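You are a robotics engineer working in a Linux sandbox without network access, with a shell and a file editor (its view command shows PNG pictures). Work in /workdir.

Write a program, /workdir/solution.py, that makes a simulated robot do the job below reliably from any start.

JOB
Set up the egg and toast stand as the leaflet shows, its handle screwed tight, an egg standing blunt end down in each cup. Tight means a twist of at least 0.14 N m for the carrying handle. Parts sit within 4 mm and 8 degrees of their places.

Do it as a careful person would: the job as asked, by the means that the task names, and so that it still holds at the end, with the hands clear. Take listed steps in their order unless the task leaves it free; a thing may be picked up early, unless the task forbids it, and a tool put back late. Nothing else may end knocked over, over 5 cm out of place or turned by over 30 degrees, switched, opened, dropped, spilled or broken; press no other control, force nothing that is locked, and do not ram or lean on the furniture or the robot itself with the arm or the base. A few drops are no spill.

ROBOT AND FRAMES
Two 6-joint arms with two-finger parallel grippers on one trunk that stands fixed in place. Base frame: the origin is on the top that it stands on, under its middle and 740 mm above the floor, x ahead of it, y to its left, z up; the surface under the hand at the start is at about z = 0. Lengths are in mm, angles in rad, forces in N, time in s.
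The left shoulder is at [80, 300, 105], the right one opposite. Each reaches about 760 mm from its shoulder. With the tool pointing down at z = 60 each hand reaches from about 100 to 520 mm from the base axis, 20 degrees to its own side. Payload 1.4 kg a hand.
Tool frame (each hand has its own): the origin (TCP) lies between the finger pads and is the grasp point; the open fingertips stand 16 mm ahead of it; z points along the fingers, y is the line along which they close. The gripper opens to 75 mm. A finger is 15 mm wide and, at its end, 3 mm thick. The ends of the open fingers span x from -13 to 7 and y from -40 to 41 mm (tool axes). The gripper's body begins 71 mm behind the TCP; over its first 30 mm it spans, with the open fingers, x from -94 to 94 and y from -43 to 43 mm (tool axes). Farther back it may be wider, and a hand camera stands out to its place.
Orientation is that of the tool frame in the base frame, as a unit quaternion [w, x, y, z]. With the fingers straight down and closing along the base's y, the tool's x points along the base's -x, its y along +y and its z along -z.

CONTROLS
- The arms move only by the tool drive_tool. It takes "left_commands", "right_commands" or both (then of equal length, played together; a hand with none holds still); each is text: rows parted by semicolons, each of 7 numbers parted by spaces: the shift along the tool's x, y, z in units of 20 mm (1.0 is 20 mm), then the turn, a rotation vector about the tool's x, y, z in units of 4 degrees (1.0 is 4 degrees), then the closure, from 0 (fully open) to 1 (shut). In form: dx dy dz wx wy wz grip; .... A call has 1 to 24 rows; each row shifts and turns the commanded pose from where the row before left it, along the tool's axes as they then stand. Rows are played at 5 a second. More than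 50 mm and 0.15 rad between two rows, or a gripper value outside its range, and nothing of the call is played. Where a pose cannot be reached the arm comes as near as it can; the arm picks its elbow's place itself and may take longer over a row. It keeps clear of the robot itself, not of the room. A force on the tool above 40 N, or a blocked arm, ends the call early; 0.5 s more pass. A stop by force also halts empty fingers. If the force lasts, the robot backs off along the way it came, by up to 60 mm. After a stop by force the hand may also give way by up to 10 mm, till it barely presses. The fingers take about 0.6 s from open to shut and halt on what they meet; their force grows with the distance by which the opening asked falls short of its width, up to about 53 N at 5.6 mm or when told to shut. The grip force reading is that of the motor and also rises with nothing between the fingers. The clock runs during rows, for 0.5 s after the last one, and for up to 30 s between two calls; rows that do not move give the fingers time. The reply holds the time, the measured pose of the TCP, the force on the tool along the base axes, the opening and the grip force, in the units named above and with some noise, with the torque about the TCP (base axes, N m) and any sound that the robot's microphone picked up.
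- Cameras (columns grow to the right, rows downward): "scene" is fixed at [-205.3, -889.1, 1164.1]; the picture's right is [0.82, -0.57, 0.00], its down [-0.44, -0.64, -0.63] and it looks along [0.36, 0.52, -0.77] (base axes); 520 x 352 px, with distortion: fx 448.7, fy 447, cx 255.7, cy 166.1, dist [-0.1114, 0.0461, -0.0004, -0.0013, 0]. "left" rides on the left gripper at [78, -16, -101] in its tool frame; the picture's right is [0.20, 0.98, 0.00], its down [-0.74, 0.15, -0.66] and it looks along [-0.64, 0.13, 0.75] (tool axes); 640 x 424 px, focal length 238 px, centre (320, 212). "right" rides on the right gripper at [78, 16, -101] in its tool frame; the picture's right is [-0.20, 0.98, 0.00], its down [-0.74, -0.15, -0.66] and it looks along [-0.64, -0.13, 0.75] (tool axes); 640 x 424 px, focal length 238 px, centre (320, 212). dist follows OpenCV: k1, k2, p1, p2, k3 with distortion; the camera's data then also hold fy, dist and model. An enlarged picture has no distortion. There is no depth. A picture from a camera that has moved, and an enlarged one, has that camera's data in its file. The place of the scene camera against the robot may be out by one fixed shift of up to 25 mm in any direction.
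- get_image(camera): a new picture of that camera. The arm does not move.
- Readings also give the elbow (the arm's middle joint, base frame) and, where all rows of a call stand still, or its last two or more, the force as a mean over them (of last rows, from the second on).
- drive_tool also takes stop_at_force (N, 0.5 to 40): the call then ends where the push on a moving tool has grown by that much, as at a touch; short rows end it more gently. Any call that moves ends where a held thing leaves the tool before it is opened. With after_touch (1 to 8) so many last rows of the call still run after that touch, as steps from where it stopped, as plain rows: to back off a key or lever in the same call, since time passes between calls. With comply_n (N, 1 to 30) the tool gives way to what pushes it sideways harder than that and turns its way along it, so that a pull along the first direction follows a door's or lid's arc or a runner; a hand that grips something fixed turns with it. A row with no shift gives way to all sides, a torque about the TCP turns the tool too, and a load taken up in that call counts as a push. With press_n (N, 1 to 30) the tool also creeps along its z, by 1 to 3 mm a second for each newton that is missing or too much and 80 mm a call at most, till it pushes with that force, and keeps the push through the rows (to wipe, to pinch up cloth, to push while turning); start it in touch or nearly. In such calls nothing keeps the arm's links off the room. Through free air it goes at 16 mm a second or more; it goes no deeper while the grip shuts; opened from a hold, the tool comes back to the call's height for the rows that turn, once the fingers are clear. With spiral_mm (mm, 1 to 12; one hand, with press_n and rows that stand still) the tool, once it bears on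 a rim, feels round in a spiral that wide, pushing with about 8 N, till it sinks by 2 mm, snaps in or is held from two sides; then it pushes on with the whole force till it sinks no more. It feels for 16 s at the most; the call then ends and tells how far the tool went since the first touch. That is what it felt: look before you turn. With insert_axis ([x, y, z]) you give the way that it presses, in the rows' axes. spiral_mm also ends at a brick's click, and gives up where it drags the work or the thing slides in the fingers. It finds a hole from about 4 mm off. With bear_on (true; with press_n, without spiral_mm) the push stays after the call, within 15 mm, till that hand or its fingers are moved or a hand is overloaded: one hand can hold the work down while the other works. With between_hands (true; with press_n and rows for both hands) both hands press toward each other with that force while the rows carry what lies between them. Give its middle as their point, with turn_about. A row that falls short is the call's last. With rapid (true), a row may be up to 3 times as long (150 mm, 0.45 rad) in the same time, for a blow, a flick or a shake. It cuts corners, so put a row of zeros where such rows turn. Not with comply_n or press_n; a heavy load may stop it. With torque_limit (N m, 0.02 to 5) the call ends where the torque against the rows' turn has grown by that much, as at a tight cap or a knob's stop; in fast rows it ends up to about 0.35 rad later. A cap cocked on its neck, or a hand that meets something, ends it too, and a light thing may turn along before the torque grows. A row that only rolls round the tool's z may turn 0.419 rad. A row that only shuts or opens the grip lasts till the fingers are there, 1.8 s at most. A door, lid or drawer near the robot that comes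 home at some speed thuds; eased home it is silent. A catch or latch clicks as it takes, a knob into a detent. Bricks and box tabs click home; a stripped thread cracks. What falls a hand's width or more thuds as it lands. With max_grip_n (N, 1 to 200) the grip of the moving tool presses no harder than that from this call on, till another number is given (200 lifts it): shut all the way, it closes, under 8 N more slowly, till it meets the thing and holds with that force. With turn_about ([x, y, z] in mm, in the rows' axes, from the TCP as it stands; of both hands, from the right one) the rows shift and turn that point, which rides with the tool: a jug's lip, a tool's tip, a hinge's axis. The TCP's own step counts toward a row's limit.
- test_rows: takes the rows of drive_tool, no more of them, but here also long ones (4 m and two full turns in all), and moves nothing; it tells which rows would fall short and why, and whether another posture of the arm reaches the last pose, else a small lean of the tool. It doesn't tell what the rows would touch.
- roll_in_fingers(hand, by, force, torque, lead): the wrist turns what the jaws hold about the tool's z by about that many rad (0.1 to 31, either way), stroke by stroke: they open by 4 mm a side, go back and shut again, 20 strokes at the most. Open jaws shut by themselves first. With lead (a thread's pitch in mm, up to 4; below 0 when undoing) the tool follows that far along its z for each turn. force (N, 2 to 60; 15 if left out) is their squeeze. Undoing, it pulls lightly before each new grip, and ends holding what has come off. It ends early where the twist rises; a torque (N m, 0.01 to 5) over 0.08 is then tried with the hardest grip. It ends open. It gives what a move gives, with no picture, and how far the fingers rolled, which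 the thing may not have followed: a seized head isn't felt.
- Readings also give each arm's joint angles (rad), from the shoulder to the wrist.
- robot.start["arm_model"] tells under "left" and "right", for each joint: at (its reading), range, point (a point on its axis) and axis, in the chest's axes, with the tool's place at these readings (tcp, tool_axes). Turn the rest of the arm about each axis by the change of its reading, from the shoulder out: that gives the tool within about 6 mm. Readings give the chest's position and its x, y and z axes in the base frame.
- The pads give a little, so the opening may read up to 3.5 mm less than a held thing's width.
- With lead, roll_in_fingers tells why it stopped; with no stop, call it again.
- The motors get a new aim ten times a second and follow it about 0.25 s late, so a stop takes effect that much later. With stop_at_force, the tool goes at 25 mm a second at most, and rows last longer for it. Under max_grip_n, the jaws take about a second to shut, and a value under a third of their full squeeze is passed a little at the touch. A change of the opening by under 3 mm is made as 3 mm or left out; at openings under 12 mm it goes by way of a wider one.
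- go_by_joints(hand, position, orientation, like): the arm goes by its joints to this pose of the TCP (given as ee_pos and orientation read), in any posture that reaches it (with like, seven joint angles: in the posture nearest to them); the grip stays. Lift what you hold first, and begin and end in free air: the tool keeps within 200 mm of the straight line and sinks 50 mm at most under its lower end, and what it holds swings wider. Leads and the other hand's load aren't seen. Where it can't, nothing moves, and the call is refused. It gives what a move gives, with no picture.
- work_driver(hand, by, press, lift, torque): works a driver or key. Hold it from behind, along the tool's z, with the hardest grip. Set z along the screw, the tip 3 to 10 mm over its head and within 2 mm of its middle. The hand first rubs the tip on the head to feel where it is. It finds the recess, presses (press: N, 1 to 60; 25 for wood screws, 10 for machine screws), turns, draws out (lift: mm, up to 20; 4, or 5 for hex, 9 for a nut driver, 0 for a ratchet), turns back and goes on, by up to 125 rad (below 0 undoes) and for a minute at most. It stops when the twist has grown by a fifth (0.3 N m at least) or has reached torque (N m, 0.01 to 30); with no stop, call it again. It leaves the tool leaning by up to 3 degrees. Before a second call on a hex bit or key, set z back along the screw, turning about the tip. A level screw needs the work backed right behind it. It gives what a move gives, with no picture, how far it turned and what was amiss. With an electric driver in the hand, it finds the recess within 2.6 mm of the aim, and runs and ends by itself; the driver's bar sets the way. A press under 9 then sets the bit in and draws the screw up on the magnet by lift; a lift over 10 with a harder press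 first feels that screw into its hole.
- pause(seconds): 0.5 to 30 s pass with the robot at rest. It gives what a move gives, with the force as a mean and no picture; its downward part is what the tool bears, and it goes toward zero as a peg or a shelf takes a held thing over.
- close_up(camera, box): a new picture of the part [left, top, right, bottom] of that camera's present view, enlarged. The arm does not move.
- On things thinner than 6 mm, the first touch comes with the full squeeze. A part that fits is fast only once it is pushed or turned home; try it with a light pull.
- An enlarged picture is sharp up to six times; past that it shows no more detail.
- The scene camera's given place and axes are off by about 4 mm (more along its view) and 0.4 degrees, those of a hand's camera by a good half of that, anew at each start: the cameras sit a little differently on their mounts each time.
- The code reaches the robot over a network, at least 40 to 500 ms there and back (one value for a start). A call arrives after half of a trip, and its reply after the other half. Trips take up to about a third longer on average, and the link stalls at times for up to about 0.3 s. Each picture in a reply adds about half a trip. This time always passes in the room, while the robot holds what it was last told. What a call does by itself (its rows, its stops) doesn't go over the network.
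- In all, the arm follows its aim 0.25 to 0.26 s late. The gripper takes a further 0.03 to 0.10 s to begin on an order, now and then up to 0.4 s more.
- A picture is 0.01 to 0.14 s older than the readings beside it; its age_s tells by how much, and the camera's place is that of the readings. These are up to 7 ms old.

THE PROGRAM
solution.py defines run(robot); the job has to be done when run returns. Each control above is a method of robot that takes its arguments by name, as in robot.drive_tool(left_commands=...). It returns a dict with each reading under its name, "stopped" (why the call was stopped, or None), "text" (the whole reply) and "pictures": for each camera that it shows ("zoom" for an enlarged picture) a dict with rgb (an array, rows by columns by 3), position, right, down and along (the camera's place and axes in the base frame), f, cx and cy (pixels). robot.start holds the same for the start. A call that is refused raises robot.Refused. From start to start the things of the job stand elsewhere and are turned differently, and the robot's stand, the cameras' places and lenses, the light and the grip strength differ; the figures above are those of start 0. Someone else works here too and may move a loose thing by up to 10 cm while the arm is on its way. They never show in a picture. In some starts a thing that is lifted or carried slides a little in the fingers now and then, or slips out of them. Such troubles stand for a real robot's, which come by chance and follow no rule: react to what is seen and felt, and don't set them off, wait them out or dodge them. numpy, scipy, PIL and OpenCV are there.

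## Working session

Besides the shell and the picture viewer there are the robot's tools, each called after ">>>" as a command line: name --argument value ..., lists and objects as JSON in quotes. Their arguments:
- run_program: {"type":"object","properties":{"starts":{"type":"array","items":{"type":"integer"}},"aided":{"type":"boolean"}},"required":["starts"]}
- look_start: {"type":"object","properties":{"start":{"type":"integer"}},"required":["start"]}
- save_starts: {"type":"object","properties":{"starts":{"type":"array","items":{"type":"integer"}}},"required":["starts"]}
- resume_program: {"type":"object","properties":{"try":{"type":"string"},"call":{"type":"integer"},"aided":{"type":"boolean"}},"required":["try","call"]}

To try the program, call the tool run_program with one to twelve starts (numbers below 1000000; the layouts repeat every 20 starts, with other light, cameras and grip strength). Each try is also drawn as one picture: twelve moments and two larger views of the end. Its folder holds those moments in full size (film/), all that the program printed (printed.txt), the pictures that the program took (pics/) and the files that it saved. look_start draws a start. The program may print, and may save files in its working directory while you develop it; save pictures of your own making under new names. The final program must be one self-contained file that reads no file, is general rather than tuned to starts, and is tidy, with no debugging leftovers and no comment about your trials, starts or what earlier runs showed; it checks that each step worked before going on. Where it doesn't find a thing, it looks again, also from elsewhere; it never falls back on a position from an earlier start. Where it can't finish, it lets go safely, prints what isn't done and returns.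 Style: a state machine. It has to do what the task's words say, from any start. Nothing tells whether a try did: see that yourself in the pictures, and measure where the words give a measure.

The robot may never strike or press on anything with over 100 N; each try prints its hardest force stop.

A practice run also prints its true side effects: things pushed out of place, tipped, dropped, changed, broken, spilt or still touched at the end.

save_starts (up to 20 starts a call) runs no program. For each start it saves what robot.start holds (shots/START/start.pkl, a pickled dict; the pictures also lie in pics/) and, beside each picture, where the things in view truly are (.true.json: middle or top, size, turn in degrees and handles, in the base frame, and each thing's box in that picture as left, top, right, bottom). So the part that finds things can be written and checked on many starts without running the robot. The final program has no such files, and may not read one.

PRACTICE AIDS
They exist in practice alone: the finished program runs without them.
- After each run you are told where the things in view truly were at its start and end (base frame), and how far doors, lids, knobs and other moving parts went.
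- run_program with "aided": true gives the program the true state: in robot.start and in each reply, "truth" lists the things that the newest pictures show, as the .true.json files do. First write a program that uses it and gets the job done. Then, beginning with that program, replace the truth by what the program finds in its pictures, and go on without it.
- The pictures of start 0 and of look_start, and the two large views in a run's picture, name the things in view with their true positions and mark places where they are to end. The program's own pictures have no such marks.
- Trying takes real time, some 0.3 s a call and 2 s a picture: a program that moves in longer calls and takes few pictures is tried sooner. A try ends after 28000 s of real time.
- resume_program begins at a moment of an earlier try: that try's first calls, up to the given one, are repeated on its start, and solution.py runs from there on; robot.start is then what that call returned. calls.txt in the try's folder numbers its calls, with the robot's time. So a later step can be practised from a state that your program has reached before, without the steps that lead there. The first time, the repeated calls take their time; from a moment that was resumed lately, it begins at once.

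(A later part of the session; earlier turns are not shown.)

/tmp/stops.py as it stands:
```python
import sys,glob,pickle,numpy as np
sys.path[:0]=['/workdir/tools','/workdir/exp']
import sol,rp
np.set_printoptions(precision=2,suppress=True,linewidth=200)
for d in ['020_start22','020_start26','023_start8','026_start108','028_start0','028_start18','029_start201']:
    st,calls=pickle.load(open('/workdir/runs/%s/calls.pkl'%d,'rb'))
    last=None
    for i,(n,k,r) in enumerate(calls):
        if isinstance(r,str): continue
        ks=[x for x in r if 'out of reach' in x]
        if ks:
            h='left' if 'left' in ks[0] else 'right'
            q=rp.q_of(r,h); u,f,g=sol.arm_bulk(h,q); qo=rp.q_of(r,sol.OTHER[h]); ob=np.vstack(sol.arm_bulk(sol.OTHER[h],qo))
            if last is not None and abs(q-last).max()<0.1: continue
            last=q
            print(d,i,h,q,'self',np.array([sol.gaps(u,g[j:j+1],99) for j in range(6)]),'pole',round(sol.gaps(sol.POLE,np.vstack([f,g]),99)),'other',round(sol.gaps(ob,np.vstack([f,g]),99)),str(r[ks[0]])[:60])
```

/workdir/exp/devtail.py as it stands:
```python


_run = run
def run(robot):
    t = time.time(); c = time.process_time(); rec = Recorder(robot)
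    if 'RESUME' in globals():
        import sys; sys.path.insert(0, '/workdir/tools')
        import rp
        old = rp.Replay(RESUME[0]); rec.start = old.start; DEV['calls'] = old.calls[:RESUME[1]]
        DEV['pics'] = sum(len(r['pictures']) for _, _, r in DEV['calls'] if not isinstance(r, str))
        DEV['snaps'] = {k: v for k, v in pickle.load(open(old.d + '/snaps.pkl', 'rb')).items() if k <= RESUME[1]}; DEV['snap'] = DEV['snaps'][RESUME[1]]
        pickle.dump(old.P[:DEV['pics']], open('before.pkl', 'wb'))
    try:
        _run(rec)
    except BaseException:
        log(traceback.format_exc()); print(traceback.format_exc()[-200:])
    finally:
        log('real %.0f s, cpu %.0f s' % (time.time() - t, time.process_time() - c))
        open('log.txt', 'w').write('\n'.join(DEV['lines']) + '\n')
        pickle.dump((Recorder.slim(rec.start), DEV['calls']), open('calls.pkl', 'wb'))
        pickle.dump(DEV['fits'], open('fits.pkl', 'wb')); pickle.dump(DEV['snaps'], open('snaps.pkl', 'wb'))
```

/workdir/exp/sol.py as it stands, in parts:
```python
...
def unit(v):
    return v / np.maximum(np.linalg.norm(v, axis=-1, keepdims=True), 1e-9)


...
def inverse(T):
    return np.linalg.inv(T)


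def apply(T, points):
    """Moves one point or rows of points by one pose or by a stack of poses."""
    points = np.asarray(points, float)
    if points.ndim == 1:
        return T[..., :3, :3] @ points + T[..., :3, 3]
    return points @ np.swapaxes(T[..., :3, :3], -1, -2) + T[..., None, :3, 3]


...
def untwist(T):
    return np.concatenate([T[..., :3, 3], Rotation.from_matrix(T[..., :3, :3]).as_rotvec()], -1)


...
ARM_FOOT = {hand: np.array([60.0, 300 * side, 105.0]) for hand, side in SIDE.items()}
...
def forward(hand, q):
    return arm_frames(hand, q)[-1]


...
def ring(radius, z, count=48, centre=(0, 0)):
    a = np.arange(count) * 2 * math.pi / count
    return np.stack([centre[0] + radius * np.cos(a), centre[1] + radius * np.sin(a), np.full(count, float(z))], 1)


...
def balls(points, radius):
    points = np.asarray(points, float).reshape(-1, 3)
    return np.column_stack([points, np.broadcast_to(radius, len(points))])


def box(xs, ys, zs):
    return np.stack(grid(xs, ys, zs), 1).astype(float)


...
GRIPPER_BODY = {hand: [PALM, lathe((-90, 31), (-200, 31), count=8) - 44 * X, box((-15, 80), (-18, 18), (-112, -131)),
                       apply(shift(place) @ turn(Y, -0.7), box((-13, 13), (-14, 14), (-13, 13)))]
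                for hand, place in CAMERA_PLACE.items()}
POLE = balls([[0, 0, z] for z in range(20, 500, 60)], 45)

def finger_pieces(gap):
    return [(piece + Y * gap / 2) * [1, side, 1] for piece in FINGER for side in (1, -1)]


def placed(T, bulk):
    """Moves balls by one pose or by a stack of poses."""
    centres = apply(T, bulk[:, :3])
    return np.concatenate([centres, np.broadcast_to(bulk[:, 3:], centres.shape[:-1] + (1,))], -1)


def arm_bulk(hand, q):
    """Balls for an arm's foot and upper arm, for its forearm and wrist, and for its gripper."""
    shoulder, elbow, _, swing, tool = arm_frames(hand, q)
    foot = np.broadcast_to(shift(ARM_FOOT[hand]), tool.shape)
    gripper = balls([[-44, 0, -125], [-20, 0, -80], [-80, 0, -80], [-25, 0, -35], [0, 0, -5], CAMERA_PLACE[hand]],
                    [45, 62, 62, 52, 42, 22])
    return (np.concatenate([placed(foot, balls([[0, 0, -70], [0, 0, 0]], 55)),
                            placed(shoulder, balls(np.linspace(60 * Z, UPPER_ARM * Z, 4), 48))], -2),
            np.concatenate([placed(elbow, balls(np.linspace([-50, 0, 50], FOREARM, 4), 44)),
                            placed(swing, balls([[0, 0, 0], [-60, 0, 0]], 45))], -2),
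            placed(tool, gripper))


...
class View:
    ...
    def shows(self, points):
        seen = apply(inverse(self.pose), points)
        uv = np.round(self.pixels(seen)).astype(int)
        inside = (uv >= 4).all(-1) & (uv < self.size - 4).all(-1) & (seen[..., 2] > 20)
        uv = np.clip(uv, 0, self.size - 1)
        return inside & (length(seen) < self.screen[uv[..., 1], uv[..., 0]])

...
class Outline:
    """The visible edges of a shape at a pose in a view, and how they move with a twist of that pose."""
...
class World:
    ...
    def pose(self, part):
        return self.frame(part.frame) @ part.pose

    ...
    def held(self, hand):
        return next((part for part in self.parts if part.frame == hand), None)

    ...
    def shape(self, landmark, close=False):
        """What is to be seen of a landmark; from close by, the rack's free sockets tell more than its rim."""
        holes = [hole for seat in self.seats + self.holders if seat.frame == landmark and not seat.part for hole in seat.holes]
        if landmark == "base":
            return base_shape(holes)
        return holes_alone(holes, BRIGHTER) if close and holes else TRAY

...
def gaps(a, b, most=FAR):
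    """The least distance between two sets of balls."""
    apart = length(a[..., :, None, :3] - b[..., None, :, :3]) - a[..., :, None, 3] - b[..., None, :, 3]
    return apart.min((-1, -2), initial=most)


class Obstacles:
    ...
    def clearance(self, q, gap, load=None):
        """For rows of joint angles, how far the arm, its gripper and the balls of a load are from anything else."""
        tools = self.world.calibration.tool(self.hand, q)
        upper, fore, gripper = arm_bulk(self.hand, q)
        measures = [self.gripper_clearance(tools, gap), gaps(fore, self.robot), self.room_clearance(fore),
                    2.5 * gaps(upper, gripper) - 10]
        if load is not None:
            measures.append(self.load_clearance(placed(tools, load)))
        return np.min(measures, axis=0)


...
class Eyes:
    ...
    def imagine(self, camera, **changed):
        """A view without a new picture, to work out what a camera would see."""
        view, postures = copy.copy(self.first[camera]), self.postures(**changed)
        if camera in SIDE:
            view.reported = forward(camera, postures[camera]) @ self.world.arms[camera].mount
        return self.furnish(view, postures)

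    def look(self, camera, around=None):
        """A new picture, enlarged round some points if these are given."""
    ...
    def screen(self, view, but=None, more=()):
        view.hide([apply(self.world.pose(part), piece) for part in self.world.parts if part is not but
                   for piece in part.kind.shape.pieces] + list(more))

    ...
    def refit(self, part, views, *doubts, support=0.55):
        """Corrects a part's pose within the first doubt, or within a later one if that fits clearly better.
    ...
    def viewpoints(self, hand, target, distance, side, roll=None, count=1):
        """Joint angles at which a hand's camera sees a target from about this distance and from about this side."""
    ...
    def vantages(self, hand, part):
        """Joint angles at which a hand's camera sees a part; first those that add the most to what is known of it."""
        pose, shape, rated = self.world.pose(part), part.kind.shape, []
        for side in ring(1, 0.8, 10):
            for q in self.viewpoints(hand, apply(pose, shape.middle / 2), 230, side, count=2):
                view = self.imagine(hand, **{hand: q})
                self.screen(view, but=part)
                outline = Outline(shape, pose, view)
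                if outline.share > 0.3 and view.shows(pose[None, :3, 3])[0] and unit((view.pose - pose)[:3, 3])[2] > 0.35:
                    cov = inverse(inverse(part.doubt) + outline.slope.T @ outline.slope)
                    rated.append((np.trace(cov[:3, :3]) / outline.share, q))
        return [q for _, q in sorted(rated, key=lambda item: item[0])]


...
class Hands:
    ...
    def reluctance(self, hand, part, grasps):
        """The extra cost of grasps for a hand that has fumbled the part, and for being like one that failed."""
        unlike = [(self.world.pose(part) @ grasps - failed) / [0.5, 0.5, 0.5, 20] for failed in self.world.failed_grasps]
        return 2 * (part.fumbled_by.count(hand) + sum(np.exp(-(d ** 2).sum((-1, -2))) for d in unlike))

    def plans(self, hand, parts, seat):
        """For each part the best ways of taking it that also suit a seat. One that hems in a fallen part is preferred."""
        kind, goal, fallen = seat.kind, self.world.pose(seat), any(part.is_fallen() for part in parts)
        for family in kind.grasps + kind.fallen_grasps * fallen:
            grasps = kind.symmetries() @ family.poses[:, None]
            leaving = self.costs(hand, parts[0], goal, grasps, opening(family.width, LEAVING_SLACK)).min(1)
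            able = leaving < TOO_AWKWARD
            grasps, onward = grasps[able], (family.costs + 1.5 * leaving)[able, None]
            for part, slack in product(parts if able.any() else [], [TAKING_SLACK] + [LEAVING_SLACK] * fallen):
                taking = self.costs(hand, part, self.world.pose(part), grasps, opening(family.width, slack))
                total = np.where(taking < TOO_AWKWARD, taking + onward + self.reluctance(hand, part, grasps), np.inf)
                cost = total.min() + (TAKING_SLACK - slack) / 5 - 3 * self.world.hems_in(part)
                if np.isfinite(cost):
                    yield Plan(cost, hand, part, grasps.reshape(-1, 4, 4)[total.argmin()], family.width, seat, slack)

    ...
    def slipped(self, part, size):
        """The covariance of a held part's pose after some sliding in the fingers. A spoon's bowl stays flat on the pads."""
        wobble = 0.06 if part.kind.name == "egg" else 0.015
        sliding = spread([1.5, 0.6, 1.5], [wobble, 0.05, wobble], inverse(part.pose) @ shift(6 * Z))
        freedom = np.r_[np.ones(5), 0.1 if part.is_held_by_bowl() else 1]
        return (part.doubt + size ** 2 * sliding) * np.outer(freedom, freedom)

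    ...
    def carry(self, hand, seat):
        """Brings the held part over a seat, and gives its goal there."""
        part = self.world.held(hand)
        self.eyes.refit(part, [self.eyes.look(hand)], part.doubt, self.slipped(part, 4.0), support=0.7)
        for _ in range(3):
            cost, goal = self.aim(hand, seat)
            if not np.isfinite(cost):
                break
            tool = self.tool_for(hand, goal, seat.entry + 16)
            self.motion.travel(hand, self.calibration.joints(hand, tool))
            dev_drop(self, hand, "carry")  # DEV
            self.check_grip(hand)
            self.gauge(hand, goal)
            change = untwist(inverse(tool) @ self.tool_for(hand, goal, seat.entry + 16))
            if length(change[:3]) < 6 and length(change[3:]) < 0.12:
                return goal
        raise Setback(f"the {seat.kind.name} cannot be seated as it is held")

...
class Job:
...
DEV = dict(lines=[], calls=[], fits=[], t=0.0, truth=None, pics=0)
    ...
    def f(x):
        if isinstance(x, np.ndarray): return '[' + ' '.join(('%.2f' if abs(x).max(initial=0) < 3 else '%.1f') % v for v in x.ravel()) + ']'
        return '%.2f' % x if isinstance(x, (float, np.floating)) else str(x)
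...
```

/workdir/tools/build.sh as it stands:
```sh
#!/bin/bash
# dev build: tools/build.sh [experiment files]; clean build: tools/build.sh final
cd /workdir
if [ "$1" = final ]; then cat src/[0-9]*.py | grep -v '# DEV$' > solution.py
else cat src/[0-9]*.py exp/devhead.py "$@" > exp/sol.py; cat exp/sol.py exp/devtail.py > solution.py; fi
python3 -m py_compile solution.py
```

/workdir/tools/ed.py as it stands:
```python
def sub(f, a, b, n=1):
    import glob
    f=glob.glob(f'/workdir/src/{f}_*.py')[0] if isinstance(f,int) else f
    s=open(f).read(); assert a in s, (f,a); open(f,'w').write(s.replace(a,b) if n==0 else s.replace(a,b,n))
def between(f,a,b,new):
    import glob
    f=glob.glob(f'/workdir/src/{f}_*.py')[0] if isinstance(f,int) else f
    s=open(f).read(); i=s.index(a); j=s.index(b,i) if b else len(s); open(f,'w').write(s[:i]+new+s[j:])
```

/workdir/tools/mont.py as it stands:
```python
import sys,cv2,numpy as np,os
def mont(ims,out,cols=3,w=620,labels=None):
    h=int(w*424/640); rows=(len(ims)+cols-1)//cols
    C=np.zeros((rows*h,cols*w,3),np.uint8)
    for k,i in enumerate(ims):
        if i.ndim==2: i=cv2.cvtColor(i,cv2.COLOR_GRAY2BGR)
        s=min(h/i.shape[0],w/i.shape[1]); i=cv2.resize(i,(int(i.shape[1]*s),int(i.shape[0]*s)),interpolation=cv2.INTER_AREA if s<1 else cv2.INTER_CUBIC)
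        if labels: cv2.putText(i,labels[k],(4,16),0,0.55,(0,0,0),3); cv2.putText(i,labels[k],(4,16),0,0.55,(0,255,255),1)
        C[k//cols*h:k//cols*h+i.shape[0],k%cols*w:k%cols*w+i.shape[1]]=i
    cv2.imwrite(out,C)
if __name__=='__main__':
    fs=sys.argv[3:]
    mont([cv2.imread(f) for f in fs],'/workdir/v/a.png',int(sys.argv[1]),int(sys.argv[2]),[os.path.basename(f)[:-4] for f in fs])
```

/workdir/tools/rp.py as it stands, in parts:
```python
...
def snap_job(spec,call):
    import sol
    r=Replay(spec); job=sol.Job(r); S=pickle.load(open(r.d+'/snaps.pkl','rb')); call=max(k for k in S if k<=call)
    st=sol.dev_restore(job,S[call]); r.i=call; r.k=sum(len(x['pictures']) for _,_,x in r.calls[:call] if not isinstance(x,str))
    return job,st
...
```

```bash
cd /workdir && cat >> /tmp/stops.py <<'EOF'
            T=sol.forward(h,q); pts=np.vstack([sol.apply(T,p) for p in sol.finger_pieces(r[h+'_finger_gap'])+sol.GRIPPER_BODY[h]])
            print('     tcp',T[:3,3].round(),'z',T[:3,2],'cam',g[5,:3].round(),'min x pt',pts[pts[:,0].argmin()].round(),'lowest',pts[pts[:,2].argmin()].round(),'elbow',f[0,:3].round())
EOF
python3 /tmp/stops.py | grep tcp | cut -c1-260; grep -n "ARM_FOOT =" src/*.py
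```

```text
     tcp [ 235. -193.  154.] z [ 0.14 -0.5  -0.85] cam [188. -68. 205.] min x pt [170. -55. 196.] lowest [ 231. -196.  136.] elbow [141.  72. 355.]
     tcp [ 290. -180.  146.] z [ 0.4  -0.35 -0.85] cam [ 176. -109.  197.] min x pt [ 154. -110.  189.] lowest [ 294. -177.  128.] elbow [162.  66. 342.]
     tcp [ 142. -342.   92.] z [-0.23 -0.46 -0.86] cam [ 155. -211.  150.] min x pt [ 102. -320.  154.] lowest [ 167. -336.   63.] elbow [  24. -299.  373.]
     tcp [ 179. -194.  108.] z [ 0.81 -0.11 -0.58] cam [ 132. -215.  242.] min x pt [ -24. -156.  163.] lowest [  76. -198.   59.] elbow [  51. -270.  363.]
     tcp [123. -54.  61.] z [ 0.24  0.69 -0.69] cam [  65. -184.   75.] min x pt [  48. -192.   88.] lowest [102. -41.  44.] elbow [  48. -365.  340.]
     tcp [122. -56.  67.] z [ 0.1   0.77 -0.63] cam [  65. -188.   77.] min x pt [  45. -195.   67.] lowest [143. -56.  46.] elbow [  27. -376.  330.]
     tcp [124. -53.  40.] z [ 0.21  0.57 -0.79] cam [  67. -180.   75.] min x pt [  49. -191.   64.] lowest [102. -43.  21.] elbow [  55. -323.  357.]
     tcp [122. -53.  35.] z [-0.17  0.69 -0.7 ] cam [  83. -186.   75.] min x pt [  63. -195.   73.] lowest [136. -54.   8.] elbow [  61. -298.  358.]
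     tcp [121. -56.  64.] z [ 0.1   0.77 -0.63] cam [  64. -187.   75.] min x pt [  44. -194.   66.] lowest [143. -55.  43.] elbow [  28. -374.  331.]
     tcp [122. -53.  40.] z [ 0.22  0.57 -0.79] cam [  64. -179.   75.] min x pt [  46. -190.   64.] lowest [100. -42.  21.] elbow [  56. -323.  357.]
     tcp [200.  -0.  35.] z [ 0.64 -0.08 -0.76] cam [ 61. -14.  67.] min x pt [46. -2. 55.] lowest [204.  13.  16.] elbow [ 86. 191. 376.]
     tcp [ 232. -283.   71.] z [ 0.72 -0.26 -0.64] cam [ 100. -225.   76.] min x pt [  82. -253.   95.] lowest [ 250. -247.   52.] elbow [ -54. -379.  296.]
     tcp [ 228. -278.   57.] z [ 0.67 -0.22 -0.71] cam [  95. -228.   76.] min x pt [  77. -239.   65.] lowest [ 242. -241.   37.] elbow [ -50. -367.  304.]
     tcp [ 228. -279.   40.] z [ 0.58 -0.17 -0.8 ] cam [  98. -229.   77.] min x pt [  80. -240.   68.] lowest [ 241. -241.   21.] elbow [ -43. -341.  315.]
     tcp [ 229. -279.   50.] z [ 0.63 -0.21 -0.75] cam [  99. -227.   77.] min x pt [  81. -237.   67.] lowest [ 244. -242.   30.] elbow [ -47. -354.  310.]
src/1_geometry.py:111:ARM_FOOT = {hand: np.array([60.0, 300 * side, 105.0]) for hand, side in SIDE.items()}
```

```bash
cd /workdir && ls runs/029_start201 runs/029_start201/film | head -40
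```

```text
runs/029_start201:
calls.pkl
calls.txt
film
film.png
fits.pkl
log.txt
pics
printed.txt
snaps.pkl
solution.py

runs/029_start201/film:
00_0s.png
01_106s.png
02_219s.png
03_536s.png
04_766s.png
05_1071s.png
06_1349s.png
07_1716s.png
08_1764s.png
09_1829s.png
10_1964s.png
11_2396s.png
```

```bash
cd /workdir && python3 tools/mont.py 2 700 runs/029_start201/film/00_0s.png runs/029_start201/film/08_1764s.png runs/028_start0/film/00_0s.png start0/pics/000_scene.png
```

```text
(no output)
```

View /workdir/v/a.png

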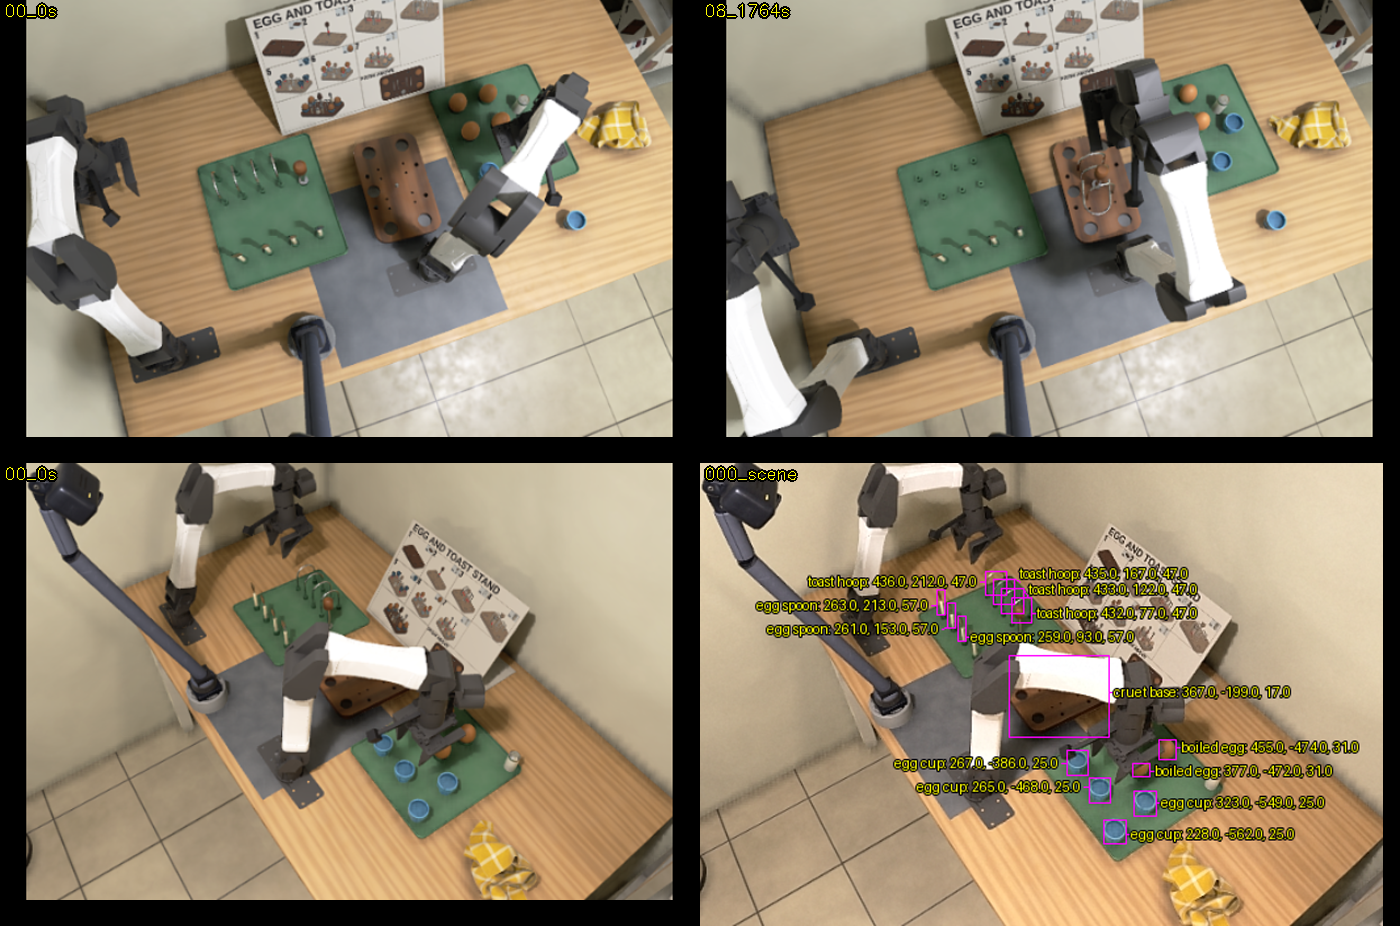

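```bash
cd /workdir && mkdir -p keep/v27 && cp src/* keep/v27/ && cat tools/ed.py && cd tools && (OMP_NUM_THREADS=1 timeout 550 python3 planall.py > /tmp/plan_before.txt 2>&1; head -c 2500 /tmp/plan_before.txt)
```

```text
def sub(f, a, b, n=1):
    import glob
    f=glob.glob(f'/workdir/src/{f}_*.py')[0] if isinstance(f,int) else f
    s=open(f).read(); assert a in s, (f,a); open(f,'w').write(s.replace(a,b) if n==0 else s.replace(a,b,n))
def between(f,a,b,new):
    import glob
    f=glob.glob(f'/workdir/src/{f}_*.py')[0] if isinstance(f,int) else f
    s=open(f).read(); i=s.index(a); j=s.index(b,i) if b else len(s); open(f,'w').write(s[:i]+new+s[j:])
0  R20:2 | Rw36*b:5 R8:5 Rw48:6 L52:13 Rw52:8 | R10:7 | R8:3 | R0:8 | R5:3 R15:3 R25:3 R40:5 worst 1.5s 7s
1  R5:1 | R8*b:3 R8:5 R12*b:4 R8:5 R20:5 R28:7 | R10:6 | R0:6 | R8:8 | R5:2 R15:2 R15:2 R15*r:2 R0:2 worst 1.5s 6s
2  R10:2 | R8:9 Rw48:5 L32:7 L32:6 | R0:4 | R8:2 | R0:7 | R5:2 R15:2 R20:3 R35:4 worst 1.7s 6s
3 [1] R10:1 | R20*b:4 R8:5 Rw44:5 R32:7 R48:9 | R40:7 | XX | R0:8 | R0:2 R15:2 R10:2 R20:2 worst 1.5s 5s
4 [1] R20:2 | L28*b:5 R8:5 Rw48:5 L32:7 L28:6 | R0:5 | XX | R8:8 | R15:3 R15:3 R25:3 R40:4 worst 1.7s 5s
5  R25:3 | Rw32:11 Lw48:6 R48:9 Lw44:7 | R40:4 | R0:3 | R8:8 | R15:4 R10:5 R25:5 L40:4 worst 1.0s 5s
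6  R30:3 | Lw52:9 Rw52:6 L28:6 L32:6 | R0:4 | R8:3 | R0:8 | R15:3 L30:4 R25:4 R35:4 worst 1.6s 6s
7  R15:2 | Rw32*b:5 R8:5 Rw48:5 R48:9 Rw52:7 | R0:5 | R24:3 | R8:8 | R15:2 R15:3 R15:2 R30:4 worst 1.4s 6s
8  R25:3 | Rw36*b:5 R8:5 Rw52:6 Rw52*b:8 R0:6 L48:9 | R0:5 | R24:3 | R8:8 | R15:3 R15:3 R25:3 R40:5 worst 1.3s 6s
9  R5:1 | R0:5 R8:6 R4:3 R8:4 | R10:6 | R8:2 | R0:7 | R10:2 R10:2 R5:2 R10:3 worst 1.0s 4s
10  R20:2 | Rw32*b:5 R8:5 Rw52:5 L36:7 L32:7 | R0:5 | R8:2 | R8:8 | R5:2 R15:2 R25:3 R35:4 worst 1.6s 6s
11  R10:1 | R8:7 Rw48:5 R20:6 Rw44:7 | R0:4 | R0:3 | R0:7 | R15:2 R15:3 R15:2 R25:3 worst 1.7s 5s
12  R15:2 | R24*b:4 R8:5 Rw48:5 R44:9 Rw48:7 | R0:5 | R24:3 | R8:8 | R5:2 R15:2 R15:2 R25:4 worst 1.5s 6s
13  R15:2 | R28*b:4 R8:5 Rw48:5 R48:9 Rw48:7 | R0:5 | R24:3 | R8:8 | R15:2 R15:3 R20:3 R30:4 worst 1.4s 5s
14 [1] R5:1 | Lw52:7 Rw48:5 R24:5 R32:7 | R40:5 | XX | R0:7 | R10:2 R10:2 R15:3 R25:3 worst 1.4s 4s
15  R25:2 | Rw48*b:5 R8:5 Rw52:5 L32:6 L32:6 | R10:6 | R8:2 | R8:8 | R5:3 R15:3 R25:3 R40:4 worst 1.6s 6s
16  R20:2 | R28*b:5 R8:5 Rw48:5 L32:7 L28:6 | R10:4 | R24:3 | R8:8 | R15:2 R15:3 R20:3 R35:4 worst 1.8s 7s
17  R15:2 | Lw48:7 Rw40:7 Lw44:8 Rw40:8 | R40:5 | R0:3 | R8:8 | R15:3 R10:5 L35:5 R25:4 worst 1.0s 6s
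18  R15:2 | R8:10 Rw48:5 L48:10 L32:6 | R0:4 | R8:2 | R0:8 | R15:2 R15:2 R25:4 R35:5 worst 1.5s 7s
19  R15:2 | Lw48:6 Rw40:7 Lw44:7 R36:7 | R10:4 | R8:2 | R0:8 | R5:3 R10:3 R20:3 R30:5 worst 1.1s 5s
```

```bash
cd /workdir/tools && python3 - <<'EOF'
from ed import *
sub(2,'''    """Balls for an arm's foot and upper arm, for its forearm and wrist, and for its gripper."""''','''    """Balls for an arm's foot plate, foot and upper arm, for its forearm and wrist, and for its gripper."""''')
sub(2,'''placed(foot, balls([[0, 0, -70], [0, 0, 0]], 55)),''','''placed(foot, balls([[0, -68, -75], [0, 68, -75], [0, 0, -70], [0, 0, 0]], [48, 48, 55, 55])),''')
between(7,'''        pose, shape, rated = self.world.pose(part), part.kind.shape, []
        for side in ring(1, 0.8, 10):''','''        return [q for _, q in sorted(rated''','''        pose, shape, rated = self.world.pose(part), part.kind.shape, []
        for distance, rise in ((230, 0.8), (330, 0.5), (420, 0.5)):
            for side in ring(1, rise, 10) if len(rated) < 3 else []:
                for q in self.viewpoints(hand, apply(pose, shape.middle / 2), distance, side, count=2):
                    view = self.imagine(hand, **{hand: q})
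                    self.screen(view, but=part)
                    outline = Outline(shape, pose, view)
                    if outline.share > 0.3 and view.shows(pose[None, :3, 3])[0] and unit((view.pose - pose)[:3, 3])[2] > 0.35:
                        cov = inverse(inverse(part.doubt) + outline.slope.T @ outline.slope)
                        rated.append((np.trace(cov[:3, :3]) / outline.share, q))
''')
between(8,'''        """The extra cost of grasps for a hand that has fumbled''','''    def plans(self''','''        """The extra cost of grasps for a hand that has fumbled the part, and for being like those that failed."""
        unlike = [(self.world.pose(part) @ grasps - failed) / [0.5, 0.5, 0.5, 20] for failed in self.world.failed_grasps]
        failures = sum(np.exp(-(d ** 2).sum((-1, -2))) for d in unlike)
        return np.where(failures < 3.5, 2 * (part.fumbled_by.count(hand) + failures), np.inf)

''')
EOF
./build.sh; (OMP_NUM_THREADS=1 timeout 550 python3 planall.py > /tmp/plan_after.txt 2>&1; diff <(sed 's/worst.*//' /tmp/plan_before.txt) <(sed 's/worst.*//' /tmp/plan_after.txt))
```

```text
3c3
< 2  R10:2 | R8:9 Rw48:5 L32:7 L32:6 | R0:4 | R8:2 | R0:7 | R5:2 R15:2 R20:3 R35:4 
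---
> 2  R10:2 | R8:9 Rw44:5 L32:7 L32:6 | R0:4 | R8:2 | R0:7 | R5:2 R15:2 R20:3 R35:4 
11c11
< 10  R20:2 | Rw32*b:5 R8:5 Rw52:5 L36:7 L32:7 | R0:5 | R8:2 | R8:8 | R5:2 R15:2 R25:3 R35:4 
---
> 10  R20:2 | Rw32*b:5 R8:5 Rw48:5 L36:7 L32:7 | R0:5 | R8:2 | R8:8 | R5:2 R15:2 R25:3 R35:4 
16c16
< 15  R25:2 | Rw48*b:5 R8:5 Rw52:5 L32:6 L32:6 | R10:6 | R8:2 | R8:8 | R5:3 R15:3 R25:3 R40:4 
---
> 15  R25:2 | L32*b:5 R8:5 Rw48:5 L32:6 L32:6 | R10:6 | R8:2 | R8:8 | R5:3 R15:3 R25:3 R40:4 
```

```bash
cd /workdir && grep -n "PLAN\|SETBACK\|SEATED" runs/029_start201/log.txt | head -24 | cut -c1-170
```

```text
58:23 64s PLAN handle right 27.20 10 [-0.8 -0.4 102.9] to base [0.00 0.00] 0 False 1.20
113:133 270s SEATED handle True [-0.01 -0.06 -0.27] 0.27 0.00
115:133 270s PLAN hoop right 4.20 12 [-1.7 0.0 90.3] to base [48.0 0.0] 0 True 3.36
149:160 320s PLAN hoop right 4.20 8 [28.8 0.0 71.9] to base [-25.0 0.0] 0 False 4.76
188:195 378s SEATED hoop True [-0.66 -0.60 -0.77] 0.28 0.09
190:195 378s PLAN hoop right 4.20 16 [-2.2 0.0 90.2] to base [48.0 0.0] 0 True 3.90
225:226 435s PLAN hoop right 4.20 8 [28.8 0.0 71.9] to base [25.0 0.0] 0 False 4.56
259:257 486s SETBACK the hoop is not where it was let go
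308:268 536s PLAN hoop right 4.20 24 [-3.3 0.0 89.8] to base [48.0 0.0] 0 True 4.84
375:346 657s SETBACK something is in the way of the hoop
415:383 710s PLAN hoop right 4.20 8 [28.8 0.0 71.9] to base [25.0 0.0] 0 False 3.61
446:410 756s SETBACK the hoop does not go home
472:432 792s SEATED hoop True [-1.2 0.7 5.8] 5.32 0.47
474:432 792s SEATED hoop True [-1.2 0.7 5.8] 5.32 0.47
475:432 792s PLAN hoop right 4.20 8 [28.8 0.0 71.9] to base [25.0 0.0] 0 False 6.48
505:454 824s SETBACK the hoop does not go home
529:473 857s SETBACK the hoop is not where it was let go
575:485 903s PLAN hoop left 4.20 52 [2.4 0.0 86.1] to base [48.0 0.0] 0 True 7.11
601:513 962s PLAN hoop right 4.20 8 [-28.8 0.0 71.9] to base [25.0 0.0] 0 False 1.58
638:545 1014s SETBACK the hoop does not go home
673:574 1062s SETBACK the hoop does not go home
695:589 1088s SETBACK the hoop does not go home
722:611 1124s PLAN hoop right 4.20 8 [-28.8 0.0 71.9] to base [25.0 0.0] 0 False 7.59
750:632 1156s SEATED hoop True [-1.36 -0.47 -1.68] 5.08 0.07
```

```bash
cd /workdir/tools && python3 - <<'EOF'
from ed import *
sub(2,'''    """Balls for an arm's foot plate, foot and upper arm,''','''    """Balls for an arm's foot and upper arm,''')
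sub(2,'''placed(foot, balls([[0, -68, -75], [0, 68, -75], [0, 0, -70], [0, 0, 0]], [48, 48, 55, 55])),''','''placed(foot, balls([[0, 0, -70], [0, 0, 0]], 55)),''')
sub(2,'''POLE = balls(''','''FOOT_PLATE = {hand: balls(foot + box([0], (-68, 68), [-75]), 48) for hand, foot in ARM_FOOT.items()}
POLE = balls(''')
sub(5,'''                    2.5 * gaps(upper, gripper) - 10]''','''                    2.5 * np.minimum(gaps(upper, gripper), gaps(FOOT_PLATE[self.hand], gripper)) - 10]''')
EOF
./build.sh; (OMP_NUM_THREADS=1 timeout 550 python3 planall.py > /tmp/plan_after2.txt 2>&1; diff <(sed 's/worst.*//' /tmp/plan_after2.txt) <(sed 's/worst.*//' /tmp/plan_after.txt)); sed -n 225,259p ../runs/029_start201/log.txt | grep -v sight | cut -c1-170
```

```text
226 435s PLAN hoop right 4.20 8 [28.8 0.0 71.9] to base [25.0 0.0] 0 False 4.56
226 435s == fetch
229 444s refit hoop base [-0.04 0.40 -0.02] [10.3 0.8 -14.7] [0.45] [38] sd [0.49 0.72 0.64] #133
231 448s refit hoop base [-0.03 -0.87 -0.15] [-8.2 0.1 -11.2] [0.71] [34] sd [0.88 0.79 0.60] #135
232 450s gripped hoop 3.80 [-1.41 -0.87 1.01]
233 452s == place
234 452s refit hoop right [-1.3 1.1 -12.5] [43.6 21.3 -15.8] [0.85] [48] sd [0.33 0.25 1.30] #136
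234 452s tight route right -0.22 -0.22 8.71
236 455s refit hoop right [-3.6 3.3 0.8] [39.1 17.0 1.9] [0.63] [51] sd [0.20 0.11 0.72] #138
237 462s   lined [-1.0 0.9 17.3] [3.3 -0.4 -2.0]
239 465s   lined [0.8 -0.7 18.0] [-1.7 -3.4 0.8]
241 467s   lined [0.6 -0.7 18.0] [-1.6 -3.5 -0.7]
243 470s   lined [-0.1 0.7 17.9] [2.75 1.40 2.96]
244 470s refit hoop right [0.67 -0.08 -0.32] [0.8 -5.7 3.2] [0.64] [36] sd [0.59 0.31 0.69] #140
244 470s hover [0.0 1.6 17.8] [7.7 -4.1 6.0]
246 473s   lined [0.8 0.6 17.4] [4.7 1.5 -1.3]
248 476s   lined [0.1 0.5 18.0] [3.2 0.4 -0.6]
249 476s refit hoop right [0.52 0.13 -0.02] [1.9 -4.1 2.8] [0.69] [36] sd [0.60 0.34 0.68] #142
249 476s hover [0.4 0.6 18.2] [5.1 -2.8 2.7]
250 478s tap [-0.2 -0.6 8.8] [-2.62 2.15 -1.39] [-0.10 -0.50 0.20]
251 480s home [-0.0 -0.7 3.5] [0.27 -0.18 -1.10] [0.6 2.1 5.3]
252 481s home [-3.1 -1.8 2.7] [-7.6 15.0 2.6] [3.5 3.1 8.0]
254 482s refit hoop right [1.83 -0.54 -0.26] [-5.4 -17.6 4.5] [0.84] [31] sd [0.85 0.52 1.02] #144
254 482s rests [-2.29 -1.85 2.79] [-11.5 -0.7 5.0]
256 486s == check
257 486s refit hoop base [3.6 0.7 1.3] [178.8 19.8 7.1] [0.15] [39] sd [0.77 2.16 1.41] #146
257 486s SETBACK the hoop is not where it was let go
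```

```bash
cd /workdir/tools && python3 - <<'EOF'
from ed import *
sub(8,'''        part = self.world.held(hand)
        self.eyes.refit(part, [self.eyes.look(hand)], part.doubt, self.slipped(part, 4.0), support=0.7)
        for _ in range(3):''','''        part = self.world.held(hand)
        gripped = part.pose
        self.eyes.refit(part, [self.eyes.look(hand)], part.doubt, self.slipped(part, 4.0), support=0.7)
        unconfirmed = untwist(inverse(gripped) @ part.pose)
        part.doubt = part.doubt + np.outer(unconfirmed, unconfirmed)
        for _ in range(3):''')
EOF
./build.sh; cat > /tmp/t1.py <<'EOF'
import sys; sys.path[:0]=['/workdir/tools','/workdir/exp']
import sol,rp
job,st=rp.snap_job('29:201',233)
print(st.__name__)
try: st()
except rp.End: pass
print('\n'.join(l[:170] for l in sol.DEV['lines'] if 'sight' not in l))
EOF
OMP_NUM_THREADS=1 python3 /tmp/t1.py; grep -n "^def refine" -A48 ../src/3_vision.py
```

```text
place
diverged at 238 drive_tool close_up
0 0s refit hoop right [-1.4 1.0 -12.5] [42.7 25.6 -18.9] [0.90] [48] sd [0.36 0.23 1.31] #0
0 0s tight route right -0.33 -0.33 8.71
0 0s refit hoop right [1.2 -0.7 12.2] [-43.2 -47.9 9.5] [0.75] [40] sd [0.15 0.09 0.59] #2
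187:def refine(shape, views, guess, cov, x=None):
188-    """Fits a shape to the edges in the views, starting from a twist x of a guess with the given covariance."""
189-    x = search(shape, views, guess, cov) if x is None else x
190-    prior = information = np.linalg.inv(cov)
191-    supports, counts = [0.0] * len(views), [0] * len(views)
192-    for slack in (3.0, 1.8, 1.1, 0.7):
193-        outlines = [Outline(shape, guess @ twist(x), view) for view in views]
194-        found = [(i, o, *o.crossings(math.ceil(2 * slack))) for i, o in enumerate(outlines) if len(o.uv) >= 8]
195-        step = np.zeros(6)
196-        for _ in range(4):
197-            information, pull = prior.copy(), -prior @ x
198-            for i, outline, offsets, clarity in found:
199-                misses = offsets - (outline.slope @ step)[:, None]
200-                weights = clarity / (1 + (misses / slack) ** 2) ** 2
201-                pick = np.arange(len(misses)), weights.argmax(1)
202-                weight = weights[pick] * min(1.0, 80 / len(misses)) / (0.8 * slack) ** 2
203-                information += outline.slope.T @ (weight[:, None] * outline.slope)
204-                pull += outline.slope.T @ (weight * offsets[pick])
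205-                supports[i] = ((abs(misses[pick]) < 1.2) & (clarity[pick] > 0.25)).mean()
206-                counts[i] = len(misses)
207-            step = np.linalg.solve(information, pull)
208-        x = x + step
209-    return Fit(shape, guess, x, prior, information, supports, counts)
210-
211-
212-def scan(shape, view, attitudes, area, cell=1.5, tile=150.0, keep=6):
213-    """Slides a shape, in each of the attitudes, over an area (x0, x1, y0, y1) and gives the likeliest poses."""
214-    eye = view.pose[:3, 3]
215-    level = float(np.mean([apply(T, shape.middle)[2] for T in attitudes]))
216-    rim = int((length(shape.corners - shape.middle).max() + 60) / cell)
217-    xs, ys = (np.arange(low - rim * cell, high + rim * cell, cell) for low, high in (area[:2], area[2:]))
218-    ground = np.stack([*np.meshgrid(xs, ys), np.full((len(ys), len(xs)), level)], -1)
219-    shown = view.shows(ground)
220-    shrink = view.focal[0] * cell / length(ground[len(ys) // 2, len(xs) // 2] - eye)
221-    image = cv2.GaussianBlur(view.tones, (0, 0), max(0.3, 0.4 * shrink))
222-    maps = np.where(shown, widened(edge_maps(sample(image, view.project(ground))), 1), np.float32(0.25))
223-    span, found = int(tile / cell), []
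224-    for j, i in zip(*grid(np.arange(rim, len(ys) - rim, span), np.arange(rim, len(xs) - rim, span))):
225-        rows, columns = min(span, len(ys) - rim - j), min(span, len(xs) - rim - i)
226-        if not shown[j:j + rows, i:i + columns].any():
227-            continue
228-        middle = ground[j + rows // 2, i + columns // 2]
229-        for attitude in attitudes:
230-            pose = shift((middle - apply(attitude, shape.middle)) * [1, 1, 0]) @ attitude
231-            points, directions = shape.edges(apply(inverse(pose), eye))
232-            every = slice(None, None, 1 + len(points) // 150)
233-            rays = [apply(pose, p[every]) - eye for p in (points, points + 0.1 * directions)]
234-            here, ahead = ((eye + r * (level - eye[2]) / np.minimum(r[:, 2:], -1) - middle)[:, :2] for r in rays)
235-            cells = np.clip(np.round(here / cell).astype(int), -rim, rim)
```

```bash
cd /workdir && mkdir -p keep/v28 && cp src/* keep/v28/ && tools/build.sh && python3 tools/lint.py | head
```

```text
unused: ['force']
unused local contact {'tilt'}
attr? outline mean 227
2365 lines; longest 133
```

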